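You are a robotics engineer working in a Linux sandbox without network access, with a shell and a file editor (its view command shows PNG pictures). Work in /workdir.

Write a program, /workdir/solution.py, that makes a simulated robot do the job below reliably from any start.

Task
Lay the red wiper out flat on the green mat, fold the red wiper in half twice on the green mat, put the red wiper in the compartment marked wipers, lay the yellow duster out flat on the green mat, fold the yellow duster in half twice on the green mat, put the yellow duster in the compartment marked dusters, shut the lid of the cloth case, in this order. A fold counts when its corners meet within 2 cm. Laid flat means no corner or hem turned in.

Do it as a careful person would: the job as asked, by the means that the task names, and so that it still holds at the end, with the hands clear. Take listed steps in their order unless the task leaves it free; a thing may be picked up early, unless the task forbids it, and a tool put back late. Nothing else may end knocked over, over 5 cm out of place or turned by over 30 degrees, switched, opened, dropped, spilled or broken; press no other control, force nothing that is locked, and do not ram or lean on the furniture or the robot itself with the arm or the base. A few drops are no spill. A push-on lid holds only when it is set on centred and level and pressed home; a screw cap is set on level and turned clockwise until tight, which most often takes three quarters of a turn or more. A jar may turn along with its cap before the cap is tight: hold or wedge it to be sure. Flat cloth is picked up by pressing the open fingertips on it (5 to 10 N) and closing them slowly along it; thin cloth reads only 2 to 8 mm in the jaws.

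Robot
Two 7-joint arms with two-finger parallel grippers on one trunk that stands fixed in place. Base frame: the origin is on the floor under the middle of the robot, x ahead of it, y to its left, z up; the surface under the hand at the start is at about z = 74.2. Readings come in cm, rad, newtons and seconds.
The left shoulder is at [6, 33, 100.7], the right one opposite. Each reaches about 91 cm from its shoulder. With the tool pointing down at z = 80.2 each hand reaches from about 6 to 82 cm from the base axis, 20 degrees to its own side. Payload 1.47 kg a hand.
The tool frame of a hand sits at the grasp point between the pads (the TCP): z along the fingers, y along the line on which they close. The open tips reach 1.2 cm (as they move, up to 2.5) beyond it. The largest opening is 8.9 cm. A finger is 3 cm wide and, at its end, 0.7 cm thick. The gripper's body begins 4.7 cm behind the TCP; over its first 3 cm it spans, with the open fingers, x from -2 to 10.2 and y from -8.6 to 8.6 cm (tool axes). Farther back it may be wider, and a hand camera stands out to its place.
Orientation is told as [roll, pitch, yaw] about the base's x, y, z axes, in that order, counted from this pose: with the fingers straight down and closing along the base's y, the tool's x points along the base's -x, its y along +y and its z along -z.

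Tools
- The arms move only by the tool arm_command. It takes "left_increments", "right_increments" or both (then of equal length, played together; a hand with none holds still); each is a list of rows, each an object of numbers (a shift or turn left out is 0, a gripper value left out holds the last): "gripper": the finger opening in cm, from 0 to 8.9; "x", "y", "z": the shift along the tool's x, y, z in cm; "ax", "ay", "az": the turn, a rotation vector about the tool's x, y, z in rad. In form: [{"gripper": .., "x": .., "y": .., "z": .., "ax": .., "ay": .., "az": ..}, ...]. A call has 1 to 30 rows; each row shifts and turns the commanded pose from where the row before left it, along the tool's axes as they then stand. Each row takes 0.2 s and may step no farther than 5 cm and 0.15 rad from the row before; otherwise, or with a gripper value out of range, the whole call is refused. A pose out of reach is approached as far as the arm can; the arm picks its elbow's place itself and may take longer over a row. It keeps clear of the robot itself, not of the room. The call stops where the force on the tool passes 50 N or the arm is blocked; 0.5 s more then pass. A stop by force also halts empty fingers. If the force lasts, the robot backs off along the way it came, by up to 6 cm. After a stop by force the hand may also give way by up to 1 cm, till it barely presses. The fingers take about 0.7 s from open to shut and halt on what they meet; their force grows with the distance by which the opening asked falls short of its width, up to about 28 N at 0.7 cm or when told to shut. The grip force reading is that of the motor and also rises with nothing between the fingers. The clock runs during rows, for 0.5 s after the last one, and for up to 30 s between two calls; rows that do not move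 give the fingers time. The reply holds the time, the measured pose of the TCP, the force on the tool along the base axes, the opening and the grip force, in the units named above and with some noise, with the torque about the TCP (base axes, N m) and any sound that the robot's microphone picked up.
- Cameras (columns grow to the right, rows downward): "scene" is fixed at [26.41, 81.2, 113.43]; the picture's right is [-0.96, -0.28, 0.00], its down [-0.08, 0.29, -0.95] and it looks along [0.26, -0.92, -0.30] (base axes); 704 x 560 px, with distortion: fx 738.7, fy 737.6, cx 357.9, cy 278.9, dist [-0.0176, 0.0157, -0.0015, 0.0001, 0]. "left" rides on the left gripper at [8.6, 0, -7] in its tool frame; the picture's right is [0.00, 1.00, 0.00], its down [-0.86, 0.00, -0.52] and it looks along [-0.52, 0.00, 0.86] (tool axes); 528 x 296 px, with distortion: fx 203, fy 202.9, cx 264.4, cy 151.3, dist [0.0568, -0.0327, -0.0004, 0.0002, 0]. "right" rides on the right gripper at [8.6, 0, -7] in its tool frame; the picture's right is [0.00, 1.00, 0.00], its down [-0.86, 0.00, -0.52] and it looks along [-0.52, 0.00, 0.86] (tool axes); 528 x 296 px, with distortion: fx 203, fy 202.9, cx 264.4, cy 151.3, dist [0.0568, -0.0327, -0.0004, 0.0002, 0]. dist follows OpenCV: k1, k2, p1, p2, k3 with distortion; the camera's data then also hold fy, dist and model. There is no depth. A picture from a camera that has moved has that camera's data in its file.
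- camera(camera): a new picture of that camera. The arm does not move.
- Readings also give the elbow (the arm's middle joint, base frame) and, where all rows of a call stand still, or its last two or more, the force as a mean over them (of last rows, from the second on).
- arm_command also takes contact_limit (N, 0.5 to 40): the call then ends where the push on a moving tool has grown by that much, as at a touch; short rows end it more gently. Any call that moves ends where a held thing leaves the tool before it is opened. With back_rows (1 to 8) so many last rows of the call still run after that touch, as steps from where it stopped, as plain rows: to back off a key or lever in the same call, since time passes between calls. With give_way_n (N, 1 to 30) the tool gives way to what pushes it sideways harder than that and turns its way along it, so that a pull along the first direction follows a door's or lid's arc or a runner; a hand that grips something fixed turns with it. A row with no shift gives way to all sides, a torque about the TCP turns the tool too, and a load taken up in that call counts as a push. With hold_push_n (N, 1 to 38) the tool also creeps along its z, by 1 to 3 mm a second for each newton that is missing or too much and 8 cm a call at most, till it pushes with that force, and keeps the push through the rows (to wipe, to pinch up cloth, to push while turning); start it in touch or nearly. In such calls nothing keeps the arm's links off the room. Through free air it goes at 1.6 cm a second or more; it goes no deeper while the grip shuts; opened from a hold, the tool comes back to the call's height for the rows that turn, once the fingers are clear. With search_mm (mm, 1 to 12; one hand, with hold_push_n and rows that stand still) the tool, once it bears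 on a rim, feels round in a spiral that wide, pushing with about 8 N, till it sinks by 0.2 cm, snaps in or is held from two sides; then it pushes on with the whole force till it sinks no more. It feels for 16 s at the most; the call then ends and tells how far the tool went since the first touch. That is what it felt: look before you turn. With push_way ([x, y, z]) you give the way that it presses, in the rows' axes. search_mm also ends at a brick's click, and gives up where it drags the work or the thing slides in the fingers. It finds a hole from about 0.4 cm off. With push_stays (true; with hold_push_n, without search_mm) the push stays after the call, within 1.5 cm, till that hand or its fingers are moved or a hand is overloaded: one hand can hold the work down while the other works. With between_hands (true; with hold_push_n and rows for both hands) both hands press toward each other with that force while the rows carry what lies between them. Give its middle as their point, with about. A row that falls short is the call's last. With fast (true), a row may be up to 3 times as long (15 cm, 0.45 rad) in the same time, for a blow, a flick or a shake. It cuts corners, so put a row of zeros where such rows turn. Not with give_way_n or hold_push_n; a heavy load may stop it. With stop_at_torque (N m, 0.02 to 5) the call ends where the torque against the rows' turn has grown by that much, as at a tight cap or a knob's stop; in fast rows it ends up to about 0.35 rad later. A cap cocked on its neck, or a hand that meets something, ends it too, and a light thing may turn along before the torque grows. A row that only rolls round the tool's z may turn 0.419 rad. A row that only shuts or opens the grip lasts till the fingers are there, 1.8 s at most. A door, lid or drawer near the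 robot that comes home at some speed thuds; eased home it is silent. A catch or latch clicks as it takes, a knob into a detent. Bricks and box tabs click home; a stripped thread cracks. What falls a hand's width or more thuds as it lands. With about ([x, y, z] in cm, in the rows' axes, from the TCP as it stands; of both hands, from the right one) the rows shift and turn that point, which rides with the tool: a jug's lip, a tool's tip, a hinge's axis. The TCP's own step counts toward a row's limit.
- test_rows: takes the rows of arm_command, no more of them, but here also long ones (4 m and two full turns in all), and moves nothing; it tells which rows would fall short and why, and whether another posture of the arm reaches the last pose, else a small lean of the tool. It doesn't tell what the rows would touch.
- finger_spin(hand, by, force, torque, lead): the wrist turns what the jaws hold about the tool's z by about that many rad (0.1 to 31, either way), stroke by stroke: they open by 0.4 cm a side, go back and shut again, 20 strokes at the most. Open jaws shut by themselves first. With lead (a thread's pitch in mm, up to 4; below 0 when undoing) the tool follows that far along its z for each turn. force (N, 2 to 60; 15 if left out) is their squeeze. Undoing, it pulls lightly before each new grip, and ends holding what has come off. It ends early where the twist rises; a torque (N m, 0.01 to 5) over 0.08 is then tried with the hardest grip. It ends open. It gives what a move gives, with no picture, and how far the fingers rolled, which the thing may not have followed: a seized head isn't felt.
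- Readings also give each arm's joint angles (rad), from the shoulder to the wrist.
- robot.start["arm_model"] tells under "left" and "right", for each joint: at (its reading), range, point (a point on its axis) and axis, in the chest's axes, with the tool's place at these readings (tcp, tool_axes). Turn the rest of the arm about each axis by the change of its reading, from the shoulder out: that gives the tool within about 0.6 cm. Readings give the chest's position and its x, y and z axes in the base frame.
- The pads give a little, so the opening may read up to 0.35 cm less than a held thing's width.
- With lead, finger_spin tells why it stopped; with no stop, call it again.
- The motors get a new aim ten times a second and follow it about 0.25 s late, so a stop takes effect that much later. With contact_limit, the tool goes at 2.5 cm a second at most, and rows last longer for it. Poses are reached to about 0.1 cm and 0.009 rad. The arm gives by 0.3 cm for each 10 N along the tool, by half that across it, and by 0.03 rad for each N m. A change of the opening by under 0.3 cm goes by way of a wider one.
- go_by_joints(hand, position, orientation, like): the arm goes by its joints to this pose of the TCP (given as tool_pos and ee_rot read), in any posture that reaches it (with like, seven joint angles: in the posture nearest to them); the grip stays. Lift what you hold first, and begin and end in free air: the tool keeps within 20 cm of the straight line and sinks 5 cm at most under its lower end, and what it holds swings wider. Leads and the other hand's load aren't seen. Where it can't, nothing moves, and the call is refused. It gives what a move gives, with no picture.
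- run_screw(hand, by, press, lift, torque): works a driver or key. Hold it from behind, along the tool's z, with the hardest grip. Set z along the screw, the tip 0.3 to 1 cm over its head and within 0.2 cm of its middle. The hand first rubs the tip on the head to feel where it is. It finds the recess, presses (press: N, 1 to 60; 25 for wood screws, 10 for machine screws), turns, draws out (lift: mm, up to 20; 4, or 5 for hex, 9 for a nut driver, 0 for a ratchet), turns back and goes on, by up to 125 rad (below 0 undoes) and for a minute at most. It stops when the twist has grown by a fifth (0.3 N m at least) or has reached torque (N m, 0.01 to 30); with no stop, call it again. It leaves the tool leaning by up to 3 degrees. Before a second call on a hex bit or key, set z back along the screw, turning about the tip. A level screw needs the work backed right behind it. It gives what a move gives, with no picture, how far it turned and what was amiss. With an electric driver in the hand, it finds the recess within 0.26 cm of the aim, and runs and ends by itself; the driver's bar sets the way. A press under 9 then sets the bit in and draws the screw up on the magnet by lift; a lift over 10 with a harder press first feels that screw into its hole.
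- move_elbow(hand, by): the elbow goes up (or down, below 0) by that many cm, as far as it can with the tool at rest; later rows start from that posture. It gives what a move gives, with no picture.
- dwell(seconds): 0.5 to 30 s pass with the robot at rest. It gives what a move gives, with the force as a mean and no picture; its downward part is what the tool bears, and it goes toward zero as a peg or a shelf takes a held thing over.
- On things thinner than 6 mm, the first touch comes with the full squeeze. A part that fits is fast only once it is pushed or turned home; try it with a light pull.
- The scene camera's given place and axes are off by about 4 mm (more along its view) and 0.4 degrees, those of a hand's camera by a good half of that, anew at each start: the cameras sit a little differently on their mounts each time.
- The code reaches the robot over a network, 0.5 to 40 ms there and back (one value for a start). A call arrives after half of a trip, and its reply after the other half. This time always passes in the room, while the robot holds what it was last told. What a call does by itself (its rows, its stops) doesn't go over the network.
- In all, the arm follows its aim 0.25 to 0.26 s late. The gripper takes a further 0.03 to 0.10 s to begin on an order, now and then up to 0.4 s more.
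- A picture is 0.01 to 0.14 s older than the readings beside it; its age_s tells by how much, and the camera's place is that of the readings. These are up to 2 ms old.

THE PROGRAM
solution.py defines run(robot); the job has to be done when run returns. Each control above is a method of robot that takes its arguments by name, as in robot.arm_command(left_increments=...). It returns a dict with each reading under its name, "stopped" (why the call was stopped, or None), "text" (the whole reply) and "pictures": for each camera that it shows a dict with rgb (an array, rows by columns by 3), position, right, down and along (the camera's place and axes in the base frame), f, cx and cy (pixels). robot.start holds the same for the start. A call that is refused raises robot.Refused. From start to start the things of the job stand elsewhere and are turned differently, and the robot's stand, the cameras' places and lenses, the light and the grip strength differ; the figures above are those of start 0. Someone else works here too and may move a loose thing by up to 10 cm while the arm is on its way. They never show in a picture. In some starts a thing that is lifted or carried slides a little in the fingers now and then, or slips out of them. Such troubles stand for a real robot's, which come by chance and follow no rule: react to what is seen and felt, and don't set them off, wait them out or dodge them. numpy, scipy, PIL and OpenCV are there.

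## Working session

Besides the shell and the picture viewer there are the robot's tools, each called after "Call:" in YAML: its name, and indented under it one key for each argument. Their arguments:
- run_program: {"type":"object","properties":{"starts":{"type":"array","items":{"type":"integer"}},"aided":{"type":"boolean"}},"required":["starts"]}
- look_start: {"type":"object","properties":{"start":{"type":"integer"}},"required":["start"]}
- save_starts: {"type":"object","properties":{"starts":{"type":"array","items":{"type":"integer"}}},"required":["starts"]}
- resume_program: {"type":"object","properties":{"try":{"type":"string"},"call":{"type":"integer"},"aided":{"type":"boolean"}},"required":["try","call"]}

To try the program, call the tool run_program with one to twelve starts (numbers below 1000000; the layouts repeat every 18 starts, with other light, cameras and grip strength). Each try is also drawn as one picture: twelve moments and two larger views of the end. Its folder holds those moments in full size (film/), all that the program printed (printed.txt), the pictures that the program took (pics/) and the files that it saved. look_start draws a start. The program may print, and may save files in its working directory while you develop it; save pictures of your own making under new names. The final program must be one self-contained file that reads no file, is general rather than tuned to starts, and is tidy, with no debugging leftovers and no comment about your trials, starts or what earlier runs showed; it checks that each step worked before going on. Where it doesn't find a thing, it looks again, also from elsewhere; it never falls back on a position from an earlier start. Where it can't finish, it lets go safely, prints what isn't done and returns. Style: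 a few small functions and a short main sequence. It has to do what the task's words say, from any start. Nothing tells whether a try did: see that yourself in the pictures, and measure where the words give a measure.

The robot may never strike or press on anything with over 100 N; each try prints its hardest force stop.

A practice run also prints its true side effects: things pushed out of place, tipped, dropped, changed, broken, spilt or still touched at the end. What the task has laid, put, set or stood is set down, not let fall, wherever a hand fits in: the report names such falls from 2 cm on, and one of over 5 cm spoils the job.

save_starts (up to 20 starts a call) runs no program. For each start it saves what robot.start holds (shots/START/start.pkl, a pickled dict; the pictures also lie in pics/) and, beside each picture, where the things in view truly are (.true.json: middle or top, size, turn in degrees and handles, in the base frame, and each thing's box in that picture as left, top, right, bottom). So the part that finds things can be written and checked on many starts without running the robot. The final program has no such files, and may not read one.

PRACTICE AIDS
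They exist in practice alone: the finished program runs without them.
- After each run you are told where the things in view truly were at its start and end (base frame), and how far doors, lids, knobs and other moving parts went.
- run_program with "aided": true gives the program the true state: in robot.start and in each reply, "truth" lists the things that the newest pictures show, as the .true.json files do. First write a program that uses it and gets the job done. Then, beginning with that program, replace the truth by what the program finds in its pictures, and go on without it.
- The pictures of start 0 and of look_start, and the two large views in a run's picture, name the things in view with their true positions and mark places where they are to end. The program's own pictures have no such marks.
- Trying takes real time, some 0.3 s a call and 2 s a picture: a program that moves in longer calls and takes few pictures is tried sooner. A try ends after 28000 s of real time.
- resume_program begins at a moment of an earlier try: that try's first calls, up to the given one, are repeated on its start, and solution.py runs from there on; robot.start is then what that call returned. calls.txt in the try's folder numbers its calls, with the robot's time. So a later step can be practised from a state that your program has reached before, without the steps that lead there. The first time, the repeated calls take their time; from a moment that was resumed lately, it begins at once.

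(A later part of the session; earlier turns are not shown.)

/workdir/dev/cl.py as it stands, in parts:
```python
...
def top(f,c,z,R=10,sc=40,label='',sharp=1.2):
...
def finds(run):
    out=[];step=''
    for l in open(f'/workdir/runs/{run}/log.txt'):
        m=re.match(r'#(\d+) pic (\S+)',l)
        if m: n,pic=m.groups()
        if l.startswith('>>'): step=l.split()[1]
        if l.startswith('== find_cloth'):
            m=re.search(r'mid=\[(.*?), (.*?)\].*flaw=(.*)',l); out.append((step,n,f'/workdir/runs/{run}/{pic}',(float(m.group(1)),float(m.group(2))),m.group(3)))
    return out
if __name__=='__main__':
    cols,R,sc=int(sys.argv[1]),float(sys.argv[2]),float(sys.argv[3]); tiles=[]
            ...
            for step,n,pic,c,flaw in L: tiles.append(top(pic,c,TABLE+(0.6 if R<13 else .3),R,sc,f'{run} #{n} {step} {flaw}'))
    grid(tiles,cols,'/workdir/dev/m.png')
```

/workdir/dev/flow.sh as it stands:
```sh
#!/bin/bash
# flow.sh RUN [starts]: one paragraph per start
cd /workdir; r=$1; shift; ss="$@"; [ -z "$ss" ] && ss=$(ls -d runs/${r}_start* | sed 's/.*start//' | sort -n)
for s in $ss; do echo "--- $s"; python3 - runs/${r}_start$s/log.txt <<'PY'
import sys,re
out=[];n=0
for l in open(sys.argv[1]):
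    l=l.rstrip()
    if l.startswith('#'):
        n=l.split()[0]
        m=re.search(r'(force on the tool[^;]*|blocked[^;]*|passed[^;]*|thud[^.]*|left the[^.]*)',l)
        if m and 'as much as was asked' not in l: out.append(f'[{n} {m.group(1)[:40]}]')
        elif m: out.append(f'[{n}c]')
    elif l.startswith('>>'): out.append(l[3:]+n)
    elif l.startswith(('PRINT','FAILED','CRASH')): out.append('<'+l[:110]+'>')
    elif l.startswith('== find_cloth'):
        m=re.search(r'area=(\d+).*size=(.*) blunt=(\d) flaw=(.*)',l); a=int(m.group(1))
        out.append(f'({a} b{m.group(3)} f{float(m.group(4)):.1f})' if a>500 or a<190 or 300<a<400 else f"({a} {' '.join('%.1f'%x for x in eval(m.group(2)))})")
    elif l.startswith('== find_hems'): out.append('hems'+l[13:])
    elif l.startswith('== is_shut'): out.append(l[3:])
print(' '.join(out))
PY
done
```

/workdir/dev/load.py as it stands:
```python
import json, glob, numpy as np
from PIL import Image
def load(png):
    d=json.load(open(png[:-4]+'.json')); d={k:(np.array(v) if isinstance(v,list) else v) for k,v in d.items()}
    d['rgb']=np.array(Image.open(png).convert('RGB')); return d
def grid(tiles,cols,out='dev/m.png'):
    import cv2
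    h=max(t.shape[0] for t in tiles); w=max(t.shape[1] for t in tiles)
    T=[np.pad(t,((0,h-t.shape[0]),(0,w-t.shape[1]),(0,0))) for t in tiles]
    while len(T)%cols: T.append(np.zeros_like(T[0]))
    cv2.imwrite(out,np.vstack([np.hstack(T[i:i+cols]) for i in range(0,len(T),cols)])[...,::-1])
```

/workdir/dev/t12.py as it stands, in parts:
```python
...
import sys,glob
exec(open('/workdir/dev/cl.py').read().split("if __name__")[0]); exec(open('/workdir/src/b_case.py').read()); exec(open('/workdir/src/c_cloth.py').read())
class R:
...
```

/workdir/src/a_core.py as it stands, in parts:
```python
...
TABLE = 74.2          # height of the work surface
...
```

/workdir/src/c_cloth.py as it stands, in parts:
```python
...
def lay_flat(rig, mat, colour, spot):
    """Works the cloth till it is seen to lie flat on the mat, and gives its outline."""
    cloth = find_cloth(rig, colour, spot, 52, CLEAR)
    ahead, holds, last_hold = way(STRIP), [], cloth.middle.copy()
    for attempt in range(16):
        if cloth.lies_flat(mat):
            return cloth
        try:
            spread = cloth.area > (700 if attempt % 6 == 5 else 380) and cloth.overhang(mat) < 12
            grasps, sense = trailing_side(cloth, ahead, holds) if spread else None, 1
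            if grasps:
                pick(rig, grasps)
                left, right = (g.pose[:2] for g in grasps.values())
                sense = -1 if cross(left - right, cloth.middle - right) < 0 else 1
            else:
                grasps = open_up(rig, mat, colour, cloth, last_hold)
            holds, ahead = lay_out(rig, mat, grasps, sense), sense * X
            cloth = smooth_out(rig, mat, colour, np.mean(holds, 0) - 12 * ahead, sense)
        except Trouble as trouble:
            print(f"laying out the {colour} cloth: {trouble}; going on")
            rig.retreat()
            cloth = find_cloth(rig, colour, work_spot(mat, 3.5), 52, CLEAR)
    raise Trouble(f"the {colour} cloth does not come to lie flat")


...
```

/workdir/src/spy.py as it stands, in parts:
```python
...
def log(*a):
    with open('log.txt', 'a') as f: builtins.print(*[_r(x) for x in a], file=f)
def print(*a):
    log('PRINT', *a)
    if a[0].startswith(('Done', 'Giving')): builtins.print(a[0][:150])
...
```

```bash
cd /workdir; dev/flow.sh 025 0 1 2 7 | sed 's/fold_down#[0-9]* //g; s/\[#[0-9]*c\] //g; s/laying out the [a-z]* cloth: //g; s/; going on//g; s/PRINT //g; s/lay_out/L/g' | cut -c1-2200
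```

```text
--- 0
carry_case#9 calibrate#22 lay_flat#28 (222 5.2 13.0 22.6 24.0) open_up#31 L#48 (414 12.1 36.4 24.9 26.6) L#62 (366 b3 f29.5) open_up#70 <the cloth offers no second hold> (231 16.4 20.5 16.4 20.5) open_up#86 <the cloth offers no second hold> (283 20.2 23.5 15.4 14.7) open_up#102 <the cloth offers no second hold> (317 b2 f29.5) open_up#118 L#134 (300 11.9 9.4 11.8 26.2) open_up#142 L#159 (538 b2 f10.4) [#176 left the tool; the commanded pose is now] <a move was stopped (stopped in row 3 (left hand): the held thing left the tool> (463 18.4 16.8 27.7 20.6) L#189 (751 b0 f4.3) drag+x10#197 (846 b1 f1.1) drag-y4#205 (837 b1 f1.3) drag-x4#212 (834 b1 f1.8) drag+y3#220 (844 b1 f1.2) drag+x4#227 (860 b1 f0.6) iron#235 (862 b0 f0.6) fold_first#243 [#247 left the tool; the commanded pose is now] <FAILED a move was stopped (stopped in row 6 (left hand): the held thing left the tool; the commanded pose is n> lay_flat#250 (851 b0 f1.0) fold_first#253 (441 14.7 14.8 30.5 29.9) fold_secondC#266 hems[-0.1, 0.0] hems[-0.05, 2.23] (229 15.3 15.0 14.6 15.5) lay_flat#297 (221 14.6 14.6 14.7 15.1) open_up#299 L#315 (444 14.9 24.3 14.9 24.3) L#330 (417 35.1 10.9 26.0 29.7) L#344 (808 b0 f2.8) drag-x7#352 (861 b1 f0.7) drag+x3#360 (855 b1 f0.8) drag-y3#368 (856 b1 f0.7) drag-y3#375 (851 b1 f1.0) iron#382 (856 b0 f1.0) L#398 (794 b0 f2.9) drag+x7#406 (861 b0 f0.6) fold_first#414 (440 14.6 14.9 30.0 29.8) fold_secondD#427 hems[-0.05, 0.0] hems[0.35, 2.03] (246 16.4 15.6 12.8 15.5) lay_flat#458 (240 15.8 14.8 13.0 14.9) open_up#460 L#477 (295 11.4 13.0 22.4 19.8) open_up#488 <the cloth offers no second hold> (262 11.2 13.7 20.4 21.3) open_up#505 L#521 (458 29.0 24.0 19.6 10.7) L#535 (743 b0 f4.4) drag+x10#543 (848 b1 f1.0) drag-x4#551 (857 b1 f1.2) drag+x4#559 (858 b0 f1.1) drag-x4#567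 (867 b1 f0.6) iron#575 (871 b1 f0.2) L#589 (793 b1 f2.9) drag-x7#597 (866 b1 f0.3) iron#605 (869 b0 f0.2) fold_first#613 (435 14.9 14.5 29.9 29.5) fold_secondE#626 hems[-0.0, 0.0] hems[0.45, 1.9] (223 15.3 15.6 14.7 14.6) lay_flat#657 (217 15.0 15.2 14.3 14.6) open_up#659 L#675 (252 15.3 7.2 19.0 23.5) open_up#684 fetch#684 <the cloth was out of the left hand's reach> (161 b3 f29.5) open_up#696 <the cloth o
--- 1
carry_case#9 calibrate#24 lay_flat#30 (290 14.2 14.4 18.3 19.8) open_up#33 L#50 (570 b2 f18.0) L#64 (770 b1 f4.1) drag+x10#72 (857 b0 f0.6) fold_first#80 (442 15.0 14.6 29.8 29.8) fold_secondD#93 hems[0.15, 0.0] hems[0.35, 1.75] (239 16.0 17.8 14.5 14.4) lay_flat#124 (246 15.9 18.1 14.8 14.7) open_up#126 L#143 (839 b1 f2.8) drag-x5#151 (862 b0 f0.9) drag-y5#159 (849 b0 f0.9) drag-y3#166 (854 b0 f1.1) L#179 (805 b0 f2.7) drag+x7#187 (870 b0 f0.6) fold_first#195 (448 14.8 14.9 30.2 29.9) fold_secondE#208 hems[0.1, 0.0] hems[0.4, 1.8] (232 15.3 16.2 14.9 15.0) lay_flat#241 (238 15.2 16.5 14.8 15.3) open_up#243 L#259 (452 28.8 28.9 28.8 28.9) L#276 (791 b0 f3.2) drag+x8#284 (852 b0 f1.0) fold_first#292 (447 14.8 14.9 30.2 29.6) fold_secondF#305 hems[0.05, 0.0] hems[0.6, 1.45] (252 16.8 17.6 15.1 14.8) lay_flat#336 (261 17.0 17.8 15.1 15.2) open_up#338 L#354 (241 17.6 13.3 19.3 28.0) open_up#362 <the cloth offers no second hold> (232 15.3 12.1 14.9 12.4) open_up#379 L#397 (261 16.1 10.9 18.4 23.1) open_up#406 L#424 (354 b1 f15.5) open_up#433 L#449 (476 20.6 30.3 27.2 28.5) open_up#457 L#473 (422 22.9 20.5 22.9 20.5) L#488 (410 32.2 26.2 27.8 27.6) L#502 (579 b2 f11.4) [#516 left the tool; the commanded pose is now] <a move was stopped (stopped in row 3 (right hand): the held thing left the > (532 b2 f11.4) L#531 (591 b0 f8.0) L#545 (793 b0 f2.9) drag-x7#557 (871 b0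 f0.3) fold_first#565 (440 14.6 15.0 30.0 30.0) fold_secondB#578 hems[0.05, 0.0] hems[0.45, 1.7] (225 15.2 15.1 14.8 14.7) lay_flat#611 (230 15.4 15.2 15.1 14.8) open_up#613 L#630 (398 b3 f17.5) L#644 (437 29.6 26.4 12.9 18.7) L#658 (433 10.8 28.2 10.8 28.2) L#672 (435 30.6 27.7 10.1 18.7) L#686 (761 b0 f4.8) drag-x10#694 (829 b1 f2.7) drag+y3#702 (842 b1 f1.5) drag+x4#709 (842 b1 f2.0) drag-y6#717 (828 b2 f2.6) [#730 left the tool; the commanded pose is now] <a move was stopped (stopped in row 3 (right hand): the held thing left the > (762 b2 f5.3) L#743 (735 b2 f5.6) drag+x10#751 (852 b0 f1.8) drag-y5#759 (843 b1 f2.0) drag+x5#766 (855 b1 f1.1) drag+y3#774 (856 b1 f1.0) iron#781 (858 b0 f0.9) fold_first#789 (445 14.7 14.8 29.9 30.2) fold_secondC#802 hems[0.1, 0.0] hems[0.8, 1.5] (230 13.7 16.9 14.1 14.7)
--- 2
carry_case#10 calibrate#22 lay_flat#28 (236 14.8 13.5 16.0 18.6) open_up#31 L#48 (372 b2 f14.9) open_up#57 L#73 (608 b1 f6.9) L#87 (752 b0 f3.9) drag+x9#95 (817 b0 f2.8) drag-y7#103 (846 b0 f0.8) fold_first#110 (442 14.6 14.8 31.1 30.0) <FAILED the corners of the first fold do not meet> lay_flat#125 (437 14.4 14.6 30.8 29.7) L#133 (795 b0 f2.8) drag+x7#141 (859 b0 f0.6) fold_first#149 (443 14.7 14.8 30.9 29.8) <FAILED the corners of the first fold do not meet> lay_flat#164 (437 14.6 14.7 30.8 29.6) L#172 (798 b0 f2.7) drag+x7#180 (863 b0 f0.4) fold_first#188 (444 14.8 14.9 30.6 30.1) fold_secondE#201 hems[-0.1, 0.0] hems[-0.15, 2.35] [#217 force on the tool passed its limit at 57] <FAILED a move was stopped (stopped in row 30 (right hand): the force on the tool passed its limit at 57 N (the> lay_flat#221 (365 b1 f15.7) open_up#224 L#240 (496 27.4 32.2 27.4 32.2) L#254 (739 b2 f5.2) drag+x10#262 (835 b1 f3.2) drag-y7#270 (825 b1 f2.9) drag-x7#277 (843 b1 f1.8) drag+y7#285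 (840 b1 f2.9) L#298 (786 b0 f3.5) drag-x8#306 (858 b1 f1.1) drag-y4#314 (846 b0 f2.0) drag+x6#321 (859 b0 f0.5) fold_first#329 (440 15.0 14.7 30.0 29.3) fold_secondF#342 hems[-0.0, 0.0] hems[0.17, 2.21] (229 15.0 16.5 15.1 14.9) lay_flat#373 (225 14.7 16.2 15.0 14.8) open_up#375 L#391 (357 b2 f19.9) open_up#399 L#416 (255 10.7 8.2 24.4 23.2) open_up#425 L#443 (371 b4 f21.5) open_up#451 L#467 (439 21.2 27.0 22.2 12.1) L#481 (426 27.9 26.0 12.9 26.2) open_up#489 <the cloth offers no second hold> (336 b1 f10.1) open_up#509 <the cloth offers no second hold> (305 b4 f18.2) open_up#525 L#542 (351 b4 f19.1) open_up#551 L#568 (534 b2 f11.2) L#583 (706 b2 f3.7) drag+x9#591 (776 b3 f5.9) drag-y9#601 (828 b1 f2.2) drag-x6#608 (845 b2 f1.4) drag+y7#616 (821 b1 f2.0) drag+x5#623 (843 b2 f1.0) drag-y4#631 (851 b2 f0.7) drag+y4#638 (839 b2 f1.2) iron#645 iron#650 (854 b0 f1.0) L#664 (777 b0 f3.5) drag-x8#674 (861 b1 f0.5) iron#682 (862 b0 f0.5) fold_first#690 (445 14.8 14.9 30.5 29.9) fold_secondB#703 hems[0.1, 0.0] hems[0.35, 2.05] (249 16.3 14.8 17.1 15.1)
--- 7
carry_case#9 calibrate#21 lay_flat#27 (258 13.0 15.7 20.2 14.6) open_up#30 L#47 (395 b1 f16.9) L#61 (312 b3 f26.5) open_up#69 L#85 (549 b3 f8.0) L#100 (686 b0 f6.0) L#114 (774 b0 f3.3) drag-x8#122 (778 b0 f2.9) drag+x7#130 (778 b0 f2.9) L#144 (798 b0 f2.6) drag+x7#152 (869 b0 f0.3) fold_first#162 (442 14.8 14.8 29.9 29.6) fold_secondE#177 hems[0.1, 0.0] hems[0.25, 1.95] (221 15.3 15.2 15.0 14.6) lay_flat#208 (226 15.2 15.2 15.4 14.9) open_up#210 L#227 (637 b2 f12.4) L#241 (751 b0 f4.2) drag+x10#249 (843 b1 f1.7) drag+y5#257 (826 b1 f2.2) drag-x6#264 (854 b0 f0.8) fold_first#272 (441 14.8 14.7 29.8 29.8) fold_secondF#285 hems[0.2, 0.0] hems[0.5, 1.9] (223 15.2 15.5 14.2 14.2) lay_flat#316 (226 15.1 15.6 14.7 14.6) open_up#318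 <the cloth offers no second hold> (243 15.7 14.6 14.8 13.8) open_up#335 L#352 (797 b1 f6.8) drag-x10#360 (746 b1 f7.4) L#376 (768 b0 f3.9) drag+x9#384 (845 b0 f1.0) fold_first#392 (434 14.2 14.6 30.1 29.3) fold_secondB#405 hems[0.05, 0.0] hems[0.6, 1.35] hems[0.6, 2.0] (274 16.3 15.2 14.8 16.5) lay_flat#443 (281 16.6 15.4 15.0 15.8) open_up#445 L#461 (387 b3 f22.3) L#476 (640 b1 f11.5) L#492 (746 b0 f3.3) drag-x8#500 (822 b0 f1.8) drag+y5#510 (823 b0 f1.7) drag+x5#517 (820 b0 f1.9) drag-y5#525 (833 b1 f1.9) drag-x5#532 (853 b0 f0.9) fold_first#540 (434 14.5 14.6 30.1 29.2) fold_secondC#553 hems[0.15, 0.0] hems[0.65, 1.7] (237 14.8 16.7 14.3 15.6) lay_flat#584 (243 14.8 16.8 14.3 15.9) open_up#586 <the cloth offers no second hold> (229 13.4 17.3 15.6 10.2) open_up#602 <the cloth offers no second hold> (210 15.7 14.9 14.7 12.6) open_up#619 <the cloth offers no second hold> (225 19.5 19.1 11.9 10.5) open_up#636 <the cloth offers no second hold> (357 b4 f14.5) open_up#652 L#668 (491 24.4 21.8 23.0 22.5) open_up#677 L#693 (435 14.0 29.7 27.9 15.0) L#707 (761 b2 f3.3) drag+x8#715 (838 b1 f1.2) drag-y4#723 (835 b1 f1.4) drag-x4#730 (843 b1 f1.2) drag+y4#738 (831 b1 f1.3) drag+x4#745 (839 b1 f1.9) drag-y5#753 (832 b1 f1.4) drag-x4#760 (837 b1 f1.6) drag+y5#768 (833 b1 f1.3) iron#775 (836 b0 f1.2) L#789 (780 b0 f3.2) drag-x8#797 (861 b0 f0.4) fold_first#805 (434 14.7 14.8 29.6 29.7) fold_secondD#818 hems[0.37, 0.0] hems[0.7, 2.0] (219 15.0 15.6 14.7 
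```

```bash
cd /workdir; cat > dev/pk.py <<'E'
# pk.py RUN [variants] : table + top views of the packets by fold-2 variant ; pk.py RUN V snaps -> wrist snaps
import sys,glob; A=sys.argv[1:]
exec(open('/workdir/dev/cl.py').read().split("if __name__")[0])
S=[]
for d in sorted(glob.glob(f'/workdir/runs/{A[0]}_*'),key=lambda d:int(d.split('start')[1])):
    cur=None; st=d.split('start')[1]; prev=''
    for l in open(d+'/log.txt'):
        m=re.match(r'#(\d+) pic (\S+)',l)
        if m:
            n,pic=m.groups()
            if cur and prev.startswith('SNAP'): cur['snap'][prev.split()[1]]=f'{d}/{pic}'
        if l.startswith('>> fold_second'): cur=dict(v=l.split()[1][11:],st=st,n=n,snap={},w='',size=None,strip=last); S.append(cur)
        elif l.startswith('== find_cloth'):
            last=re.search(r'size=(\[.*\])',l).group(1)
            if cur and cur['size'] is None and 'down' in cur:
                cur['size']=eval(last); cur['pic']=f'{d}/{pic}'; cur['c']=eval(re.search(r'mid=(\[.*?\])',l).group(1)); cur['area']=re.search(r'area=(\d+)',l).group(1); cur=None
        elif cur and l.startswith('== find_hems'): cur['bared']=eval(l[13:])[1]
        elif cur and l.startswith('>> fold_down'): cur['down']=1; cur['w']=ws
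        elif cur and l.startswith('FAILED'): cur['fail']=l[7:100].strip(); cur=None
        if 'w=' in l and l.count('w=')==2: ws=re.findall(r'w=([\d.]+)',l)
        prev=l
S.sort(key=lambda s:s['v']); tiles=[]
for s in S:
    if len(A)>1 and s['v'] not in A[1]: continue
    if len(A)<3: print(s['v'],s['st'],s['n'],'bared',s.get('bared'),*s['w'],s.get('area'),s['size'],s.get('fail',''))
    if len(A)>2:
        for k in A[2]:
            if k in s['snap']:
                im=cv2.resize(np.uint8(load(s['snap'][k])['rgb'])[130:296,30:498],None,fx=1.0,fy=1.0); cv2.putText(im,f"{s['v']} {s['st']}#{s['n']} {k}",(5,15),0,.5,(255,255,255)); tiles.append(im)
            else: tiles.append(np.zeros((166,468,3),np.uint8))
    elif s['size']: tiles.append(top(s['pic'],s['c'],TABLE+.6,10,12,f"{s['v']} {s['st']}#{s['n']}"))
grid(tiles,len(A[2]) if len(A)>2 else 8,'/workdir/dev/m.png')
E
python3 dev/pk.py 025
```

```text
B 1 578 bared 1.7 0.18 0.47 225 [15.25, 15.12, 14.84, 14.72] 
B 2 703 bared 2.05 0.2 0.27 249 [16.32, 14.81, 17.15, 15.13] 
B 7 405 bared 2.0 0.16 1.04 274 [16.32, 15.23, 14.85, 16.46] 
B 9 210 bared 1.98 0.19 0.45 224 [15.71, 15.86, 14.71, 14.2] 
B 10 720 bared 1.65 0.18 0.45 226 [15.59, 15.4, 14.84, 14.6] 
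B 11 586 bared 1.45 0.22 0.42 237 [15.77, 15.52, 15.04, 15.13] 
B 14 133 bared 1.85 0.23 0.75 227 [15.47, 15.58, 14.8, 14.85] 
B 15 803 bared 1.72 0.21 0.71 220 [15.11, 15.21, 14.85, 14.96] 
B 16 548 bared 1.7 0.75 0.24 264 [16.94, 14.94, 19.1, 14.9] 
C 0 266 bared 2.23 0.75 0.4 229 [15.26, 15.04, 14.61, 15.5] 
C 1 802 bared 1.5 0.24 0.34 230 [13.7, 16.91, 14.13, 14.73] 
C 5 91 bared 1.6 0.27 0.43 220 [15.22, 13.38, 14.35, 15.53] 
C 7 553 bared 1.7 0.34 0.41 237 [14.83, 16.72, 14.3, 15.57] 
C 10 163 bared 1.75 0.34 0.36 224 [15.27, 15.89, 14.42, 15.01] 
C 14 261 bared 1.57 0.69 0.69 221 [15.17, 14.84, 14.71, 14.68] 
C 15 139 bared 1.7 0.67 0.45 235 [14.82, 16.21, 14.98, 15.78] 
C 16 793 bared 2.0 0.21 0.52 222 [14.62, 14.23, 15.18, 15.75] 
D 0 427 bared 2.03 0.19 0.45 246 [16.36, 15.58, 12.76, 15.54] 
D 1 93 bared 1.75 0.26 0.4 239 [16.01, 17.82, 14.53, 14.38] 
D 5 275 bared 1.55 0.2 0.44 241 [17.11, 16.09, 15.16, 14.39] 
D 7 818 bared 2.0 0.36 0.39 219 [15.01, 15.58, 14.65, 12.13] 
D 10 384 bared 1.65 0.65 0.4 221 [14.77, 15.88, 13.98, 14.66] 
D 11 124 bared 1.8 0.75 0.45 229 [15.38, 15.72, 14.77, 15.43] 
D 14 391 bared 1.48 None None a move was stopped (stopped in row 7 (right hand): the held thing left the tool; the commande
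D 15 231 bared 1.98 None None a hand has no cloth
D 16 90 bared 2.15 0.21 0.47 218 [14.63, 14.19, 16.04, 14.66] 
E 0 626 bared 1.9 0.22 0.39 223 [15.32, 15.58, 14.67, 14.64] 
E 1 208 bared 1.8 0.18 0.36 232 [15.27, 16.22, 14.88, 15.0] 
E 2 201 bared 2.35 None None a move was stopped (stopped in row 30 (right hand): the force on the tool passed its limit at
E 5 379 bared 1.85 0.27 0.37 235 [15.98, 15.5, 15.04, 15.28] 
E 7 177 bared 1.95 0.19 0.42 221 [15.28, 15.15, 14.96, 14.63] 
E 10 543 bared 2.25 None None a hand has no cloth
E 11 317 bared 1.8 0.19 0.34 235 [15.4, 16.17, 15.34, 14.99] 
E 12 150 bared 1.7 0.23 0.42 240 [14.31, 15.45, 16.92, 15.06] 
E 14 740 bared 1.85 0.22 0.35 232 [15.29, 16.06, 14.99, 15.29] 
E 15 367 bared 1.53 0.23 0.27 223 [15.3, 15.69, 14.9, 14.8] 
E 16 311 bared 1.85 0.23 0.29 228 [15.11, 15.34, 15.4, 15.29] 
F 1 305 bared 1.45 0.19 0.34 252 [16.8, 17.57, 15.12, 14.81] 
F 2 342 bared 2.21 0.8 0.41 229 [14.99, 16.49, 15.09, 14.95] 
F 7 285 bared 1.9 0.21 0.45 223 [15.15, 15.51, 14.2, 14.25] 
F 10 596 bared 1.85 0.8 0.37 232 [15.78, 16.89, 13.48, 13.98] 
F 11 428 bared 1.65 0.19 0.37 224 [14.33, 16.33, 15.04, 15.03] 
F 12 708 bared 2.0 0.27 0.25 238 [15.4, 14.79, 15.25, 15.55] 
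F 14 838 bared 1.9 0.68 0.3 227 [15.33, 16.29, 14.31, 15.41] 
F 15 570 bared 2.2 0.26 0.24 219 [14.49, 14.74, 13.33, 14.64] 
F 16 403 bared 1.93 0.19 0.31 229 [14.33, 16.59, 15.91, 15.05] 
```

View /workdir/dev/m.png

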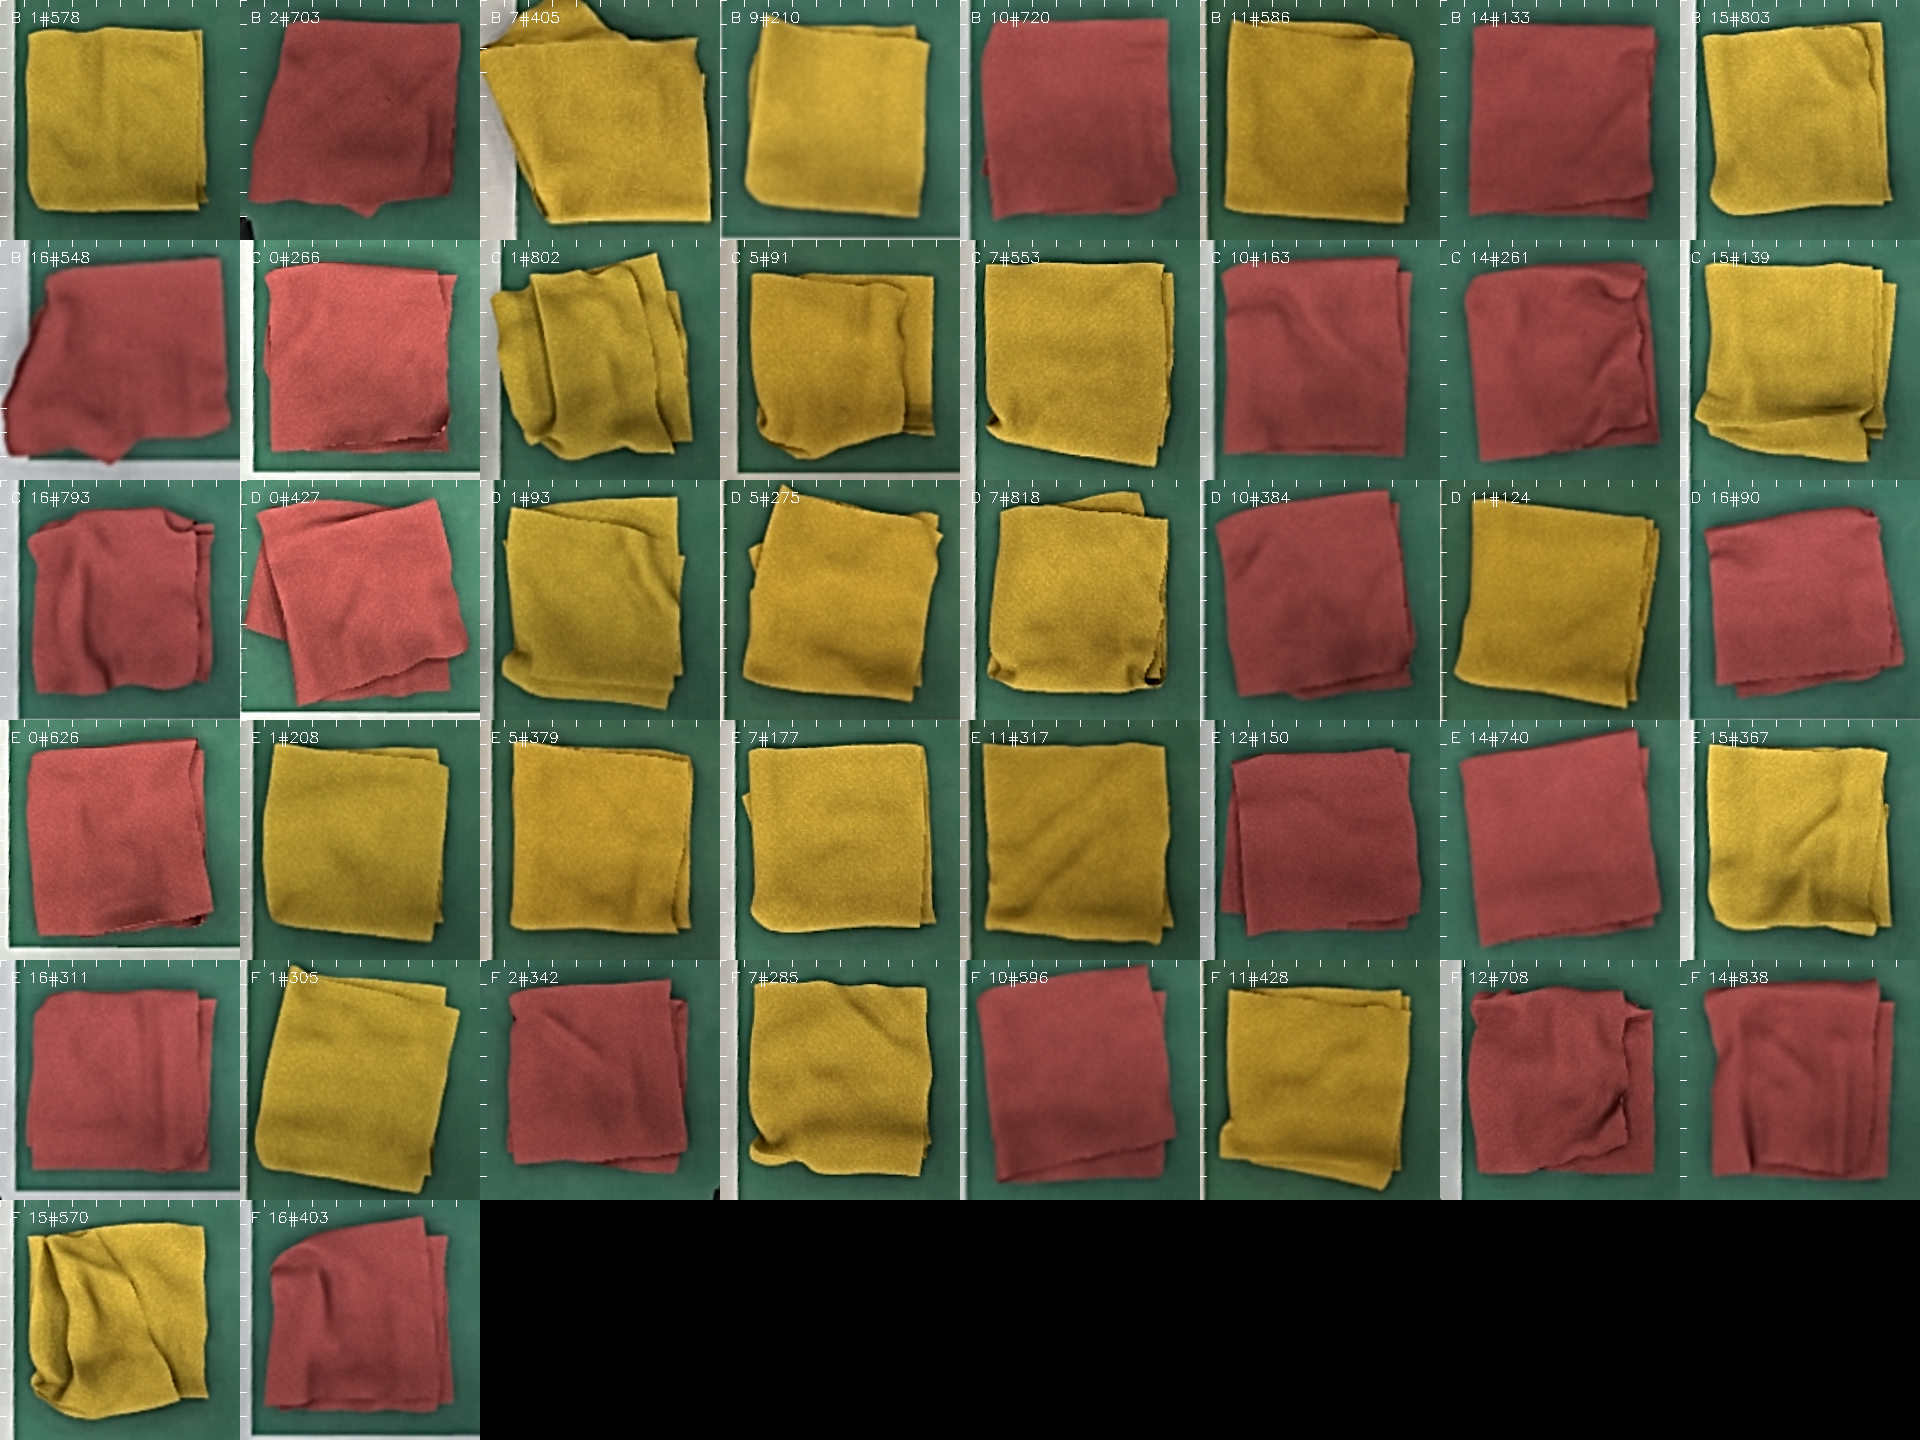

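```bash
cd /workdir; python3 dev/pk.py 025 B abcd; cp dev/m.png dev/m1.png; python3 dev/pk.py 025 E abcd
```

```text
(no output)
```

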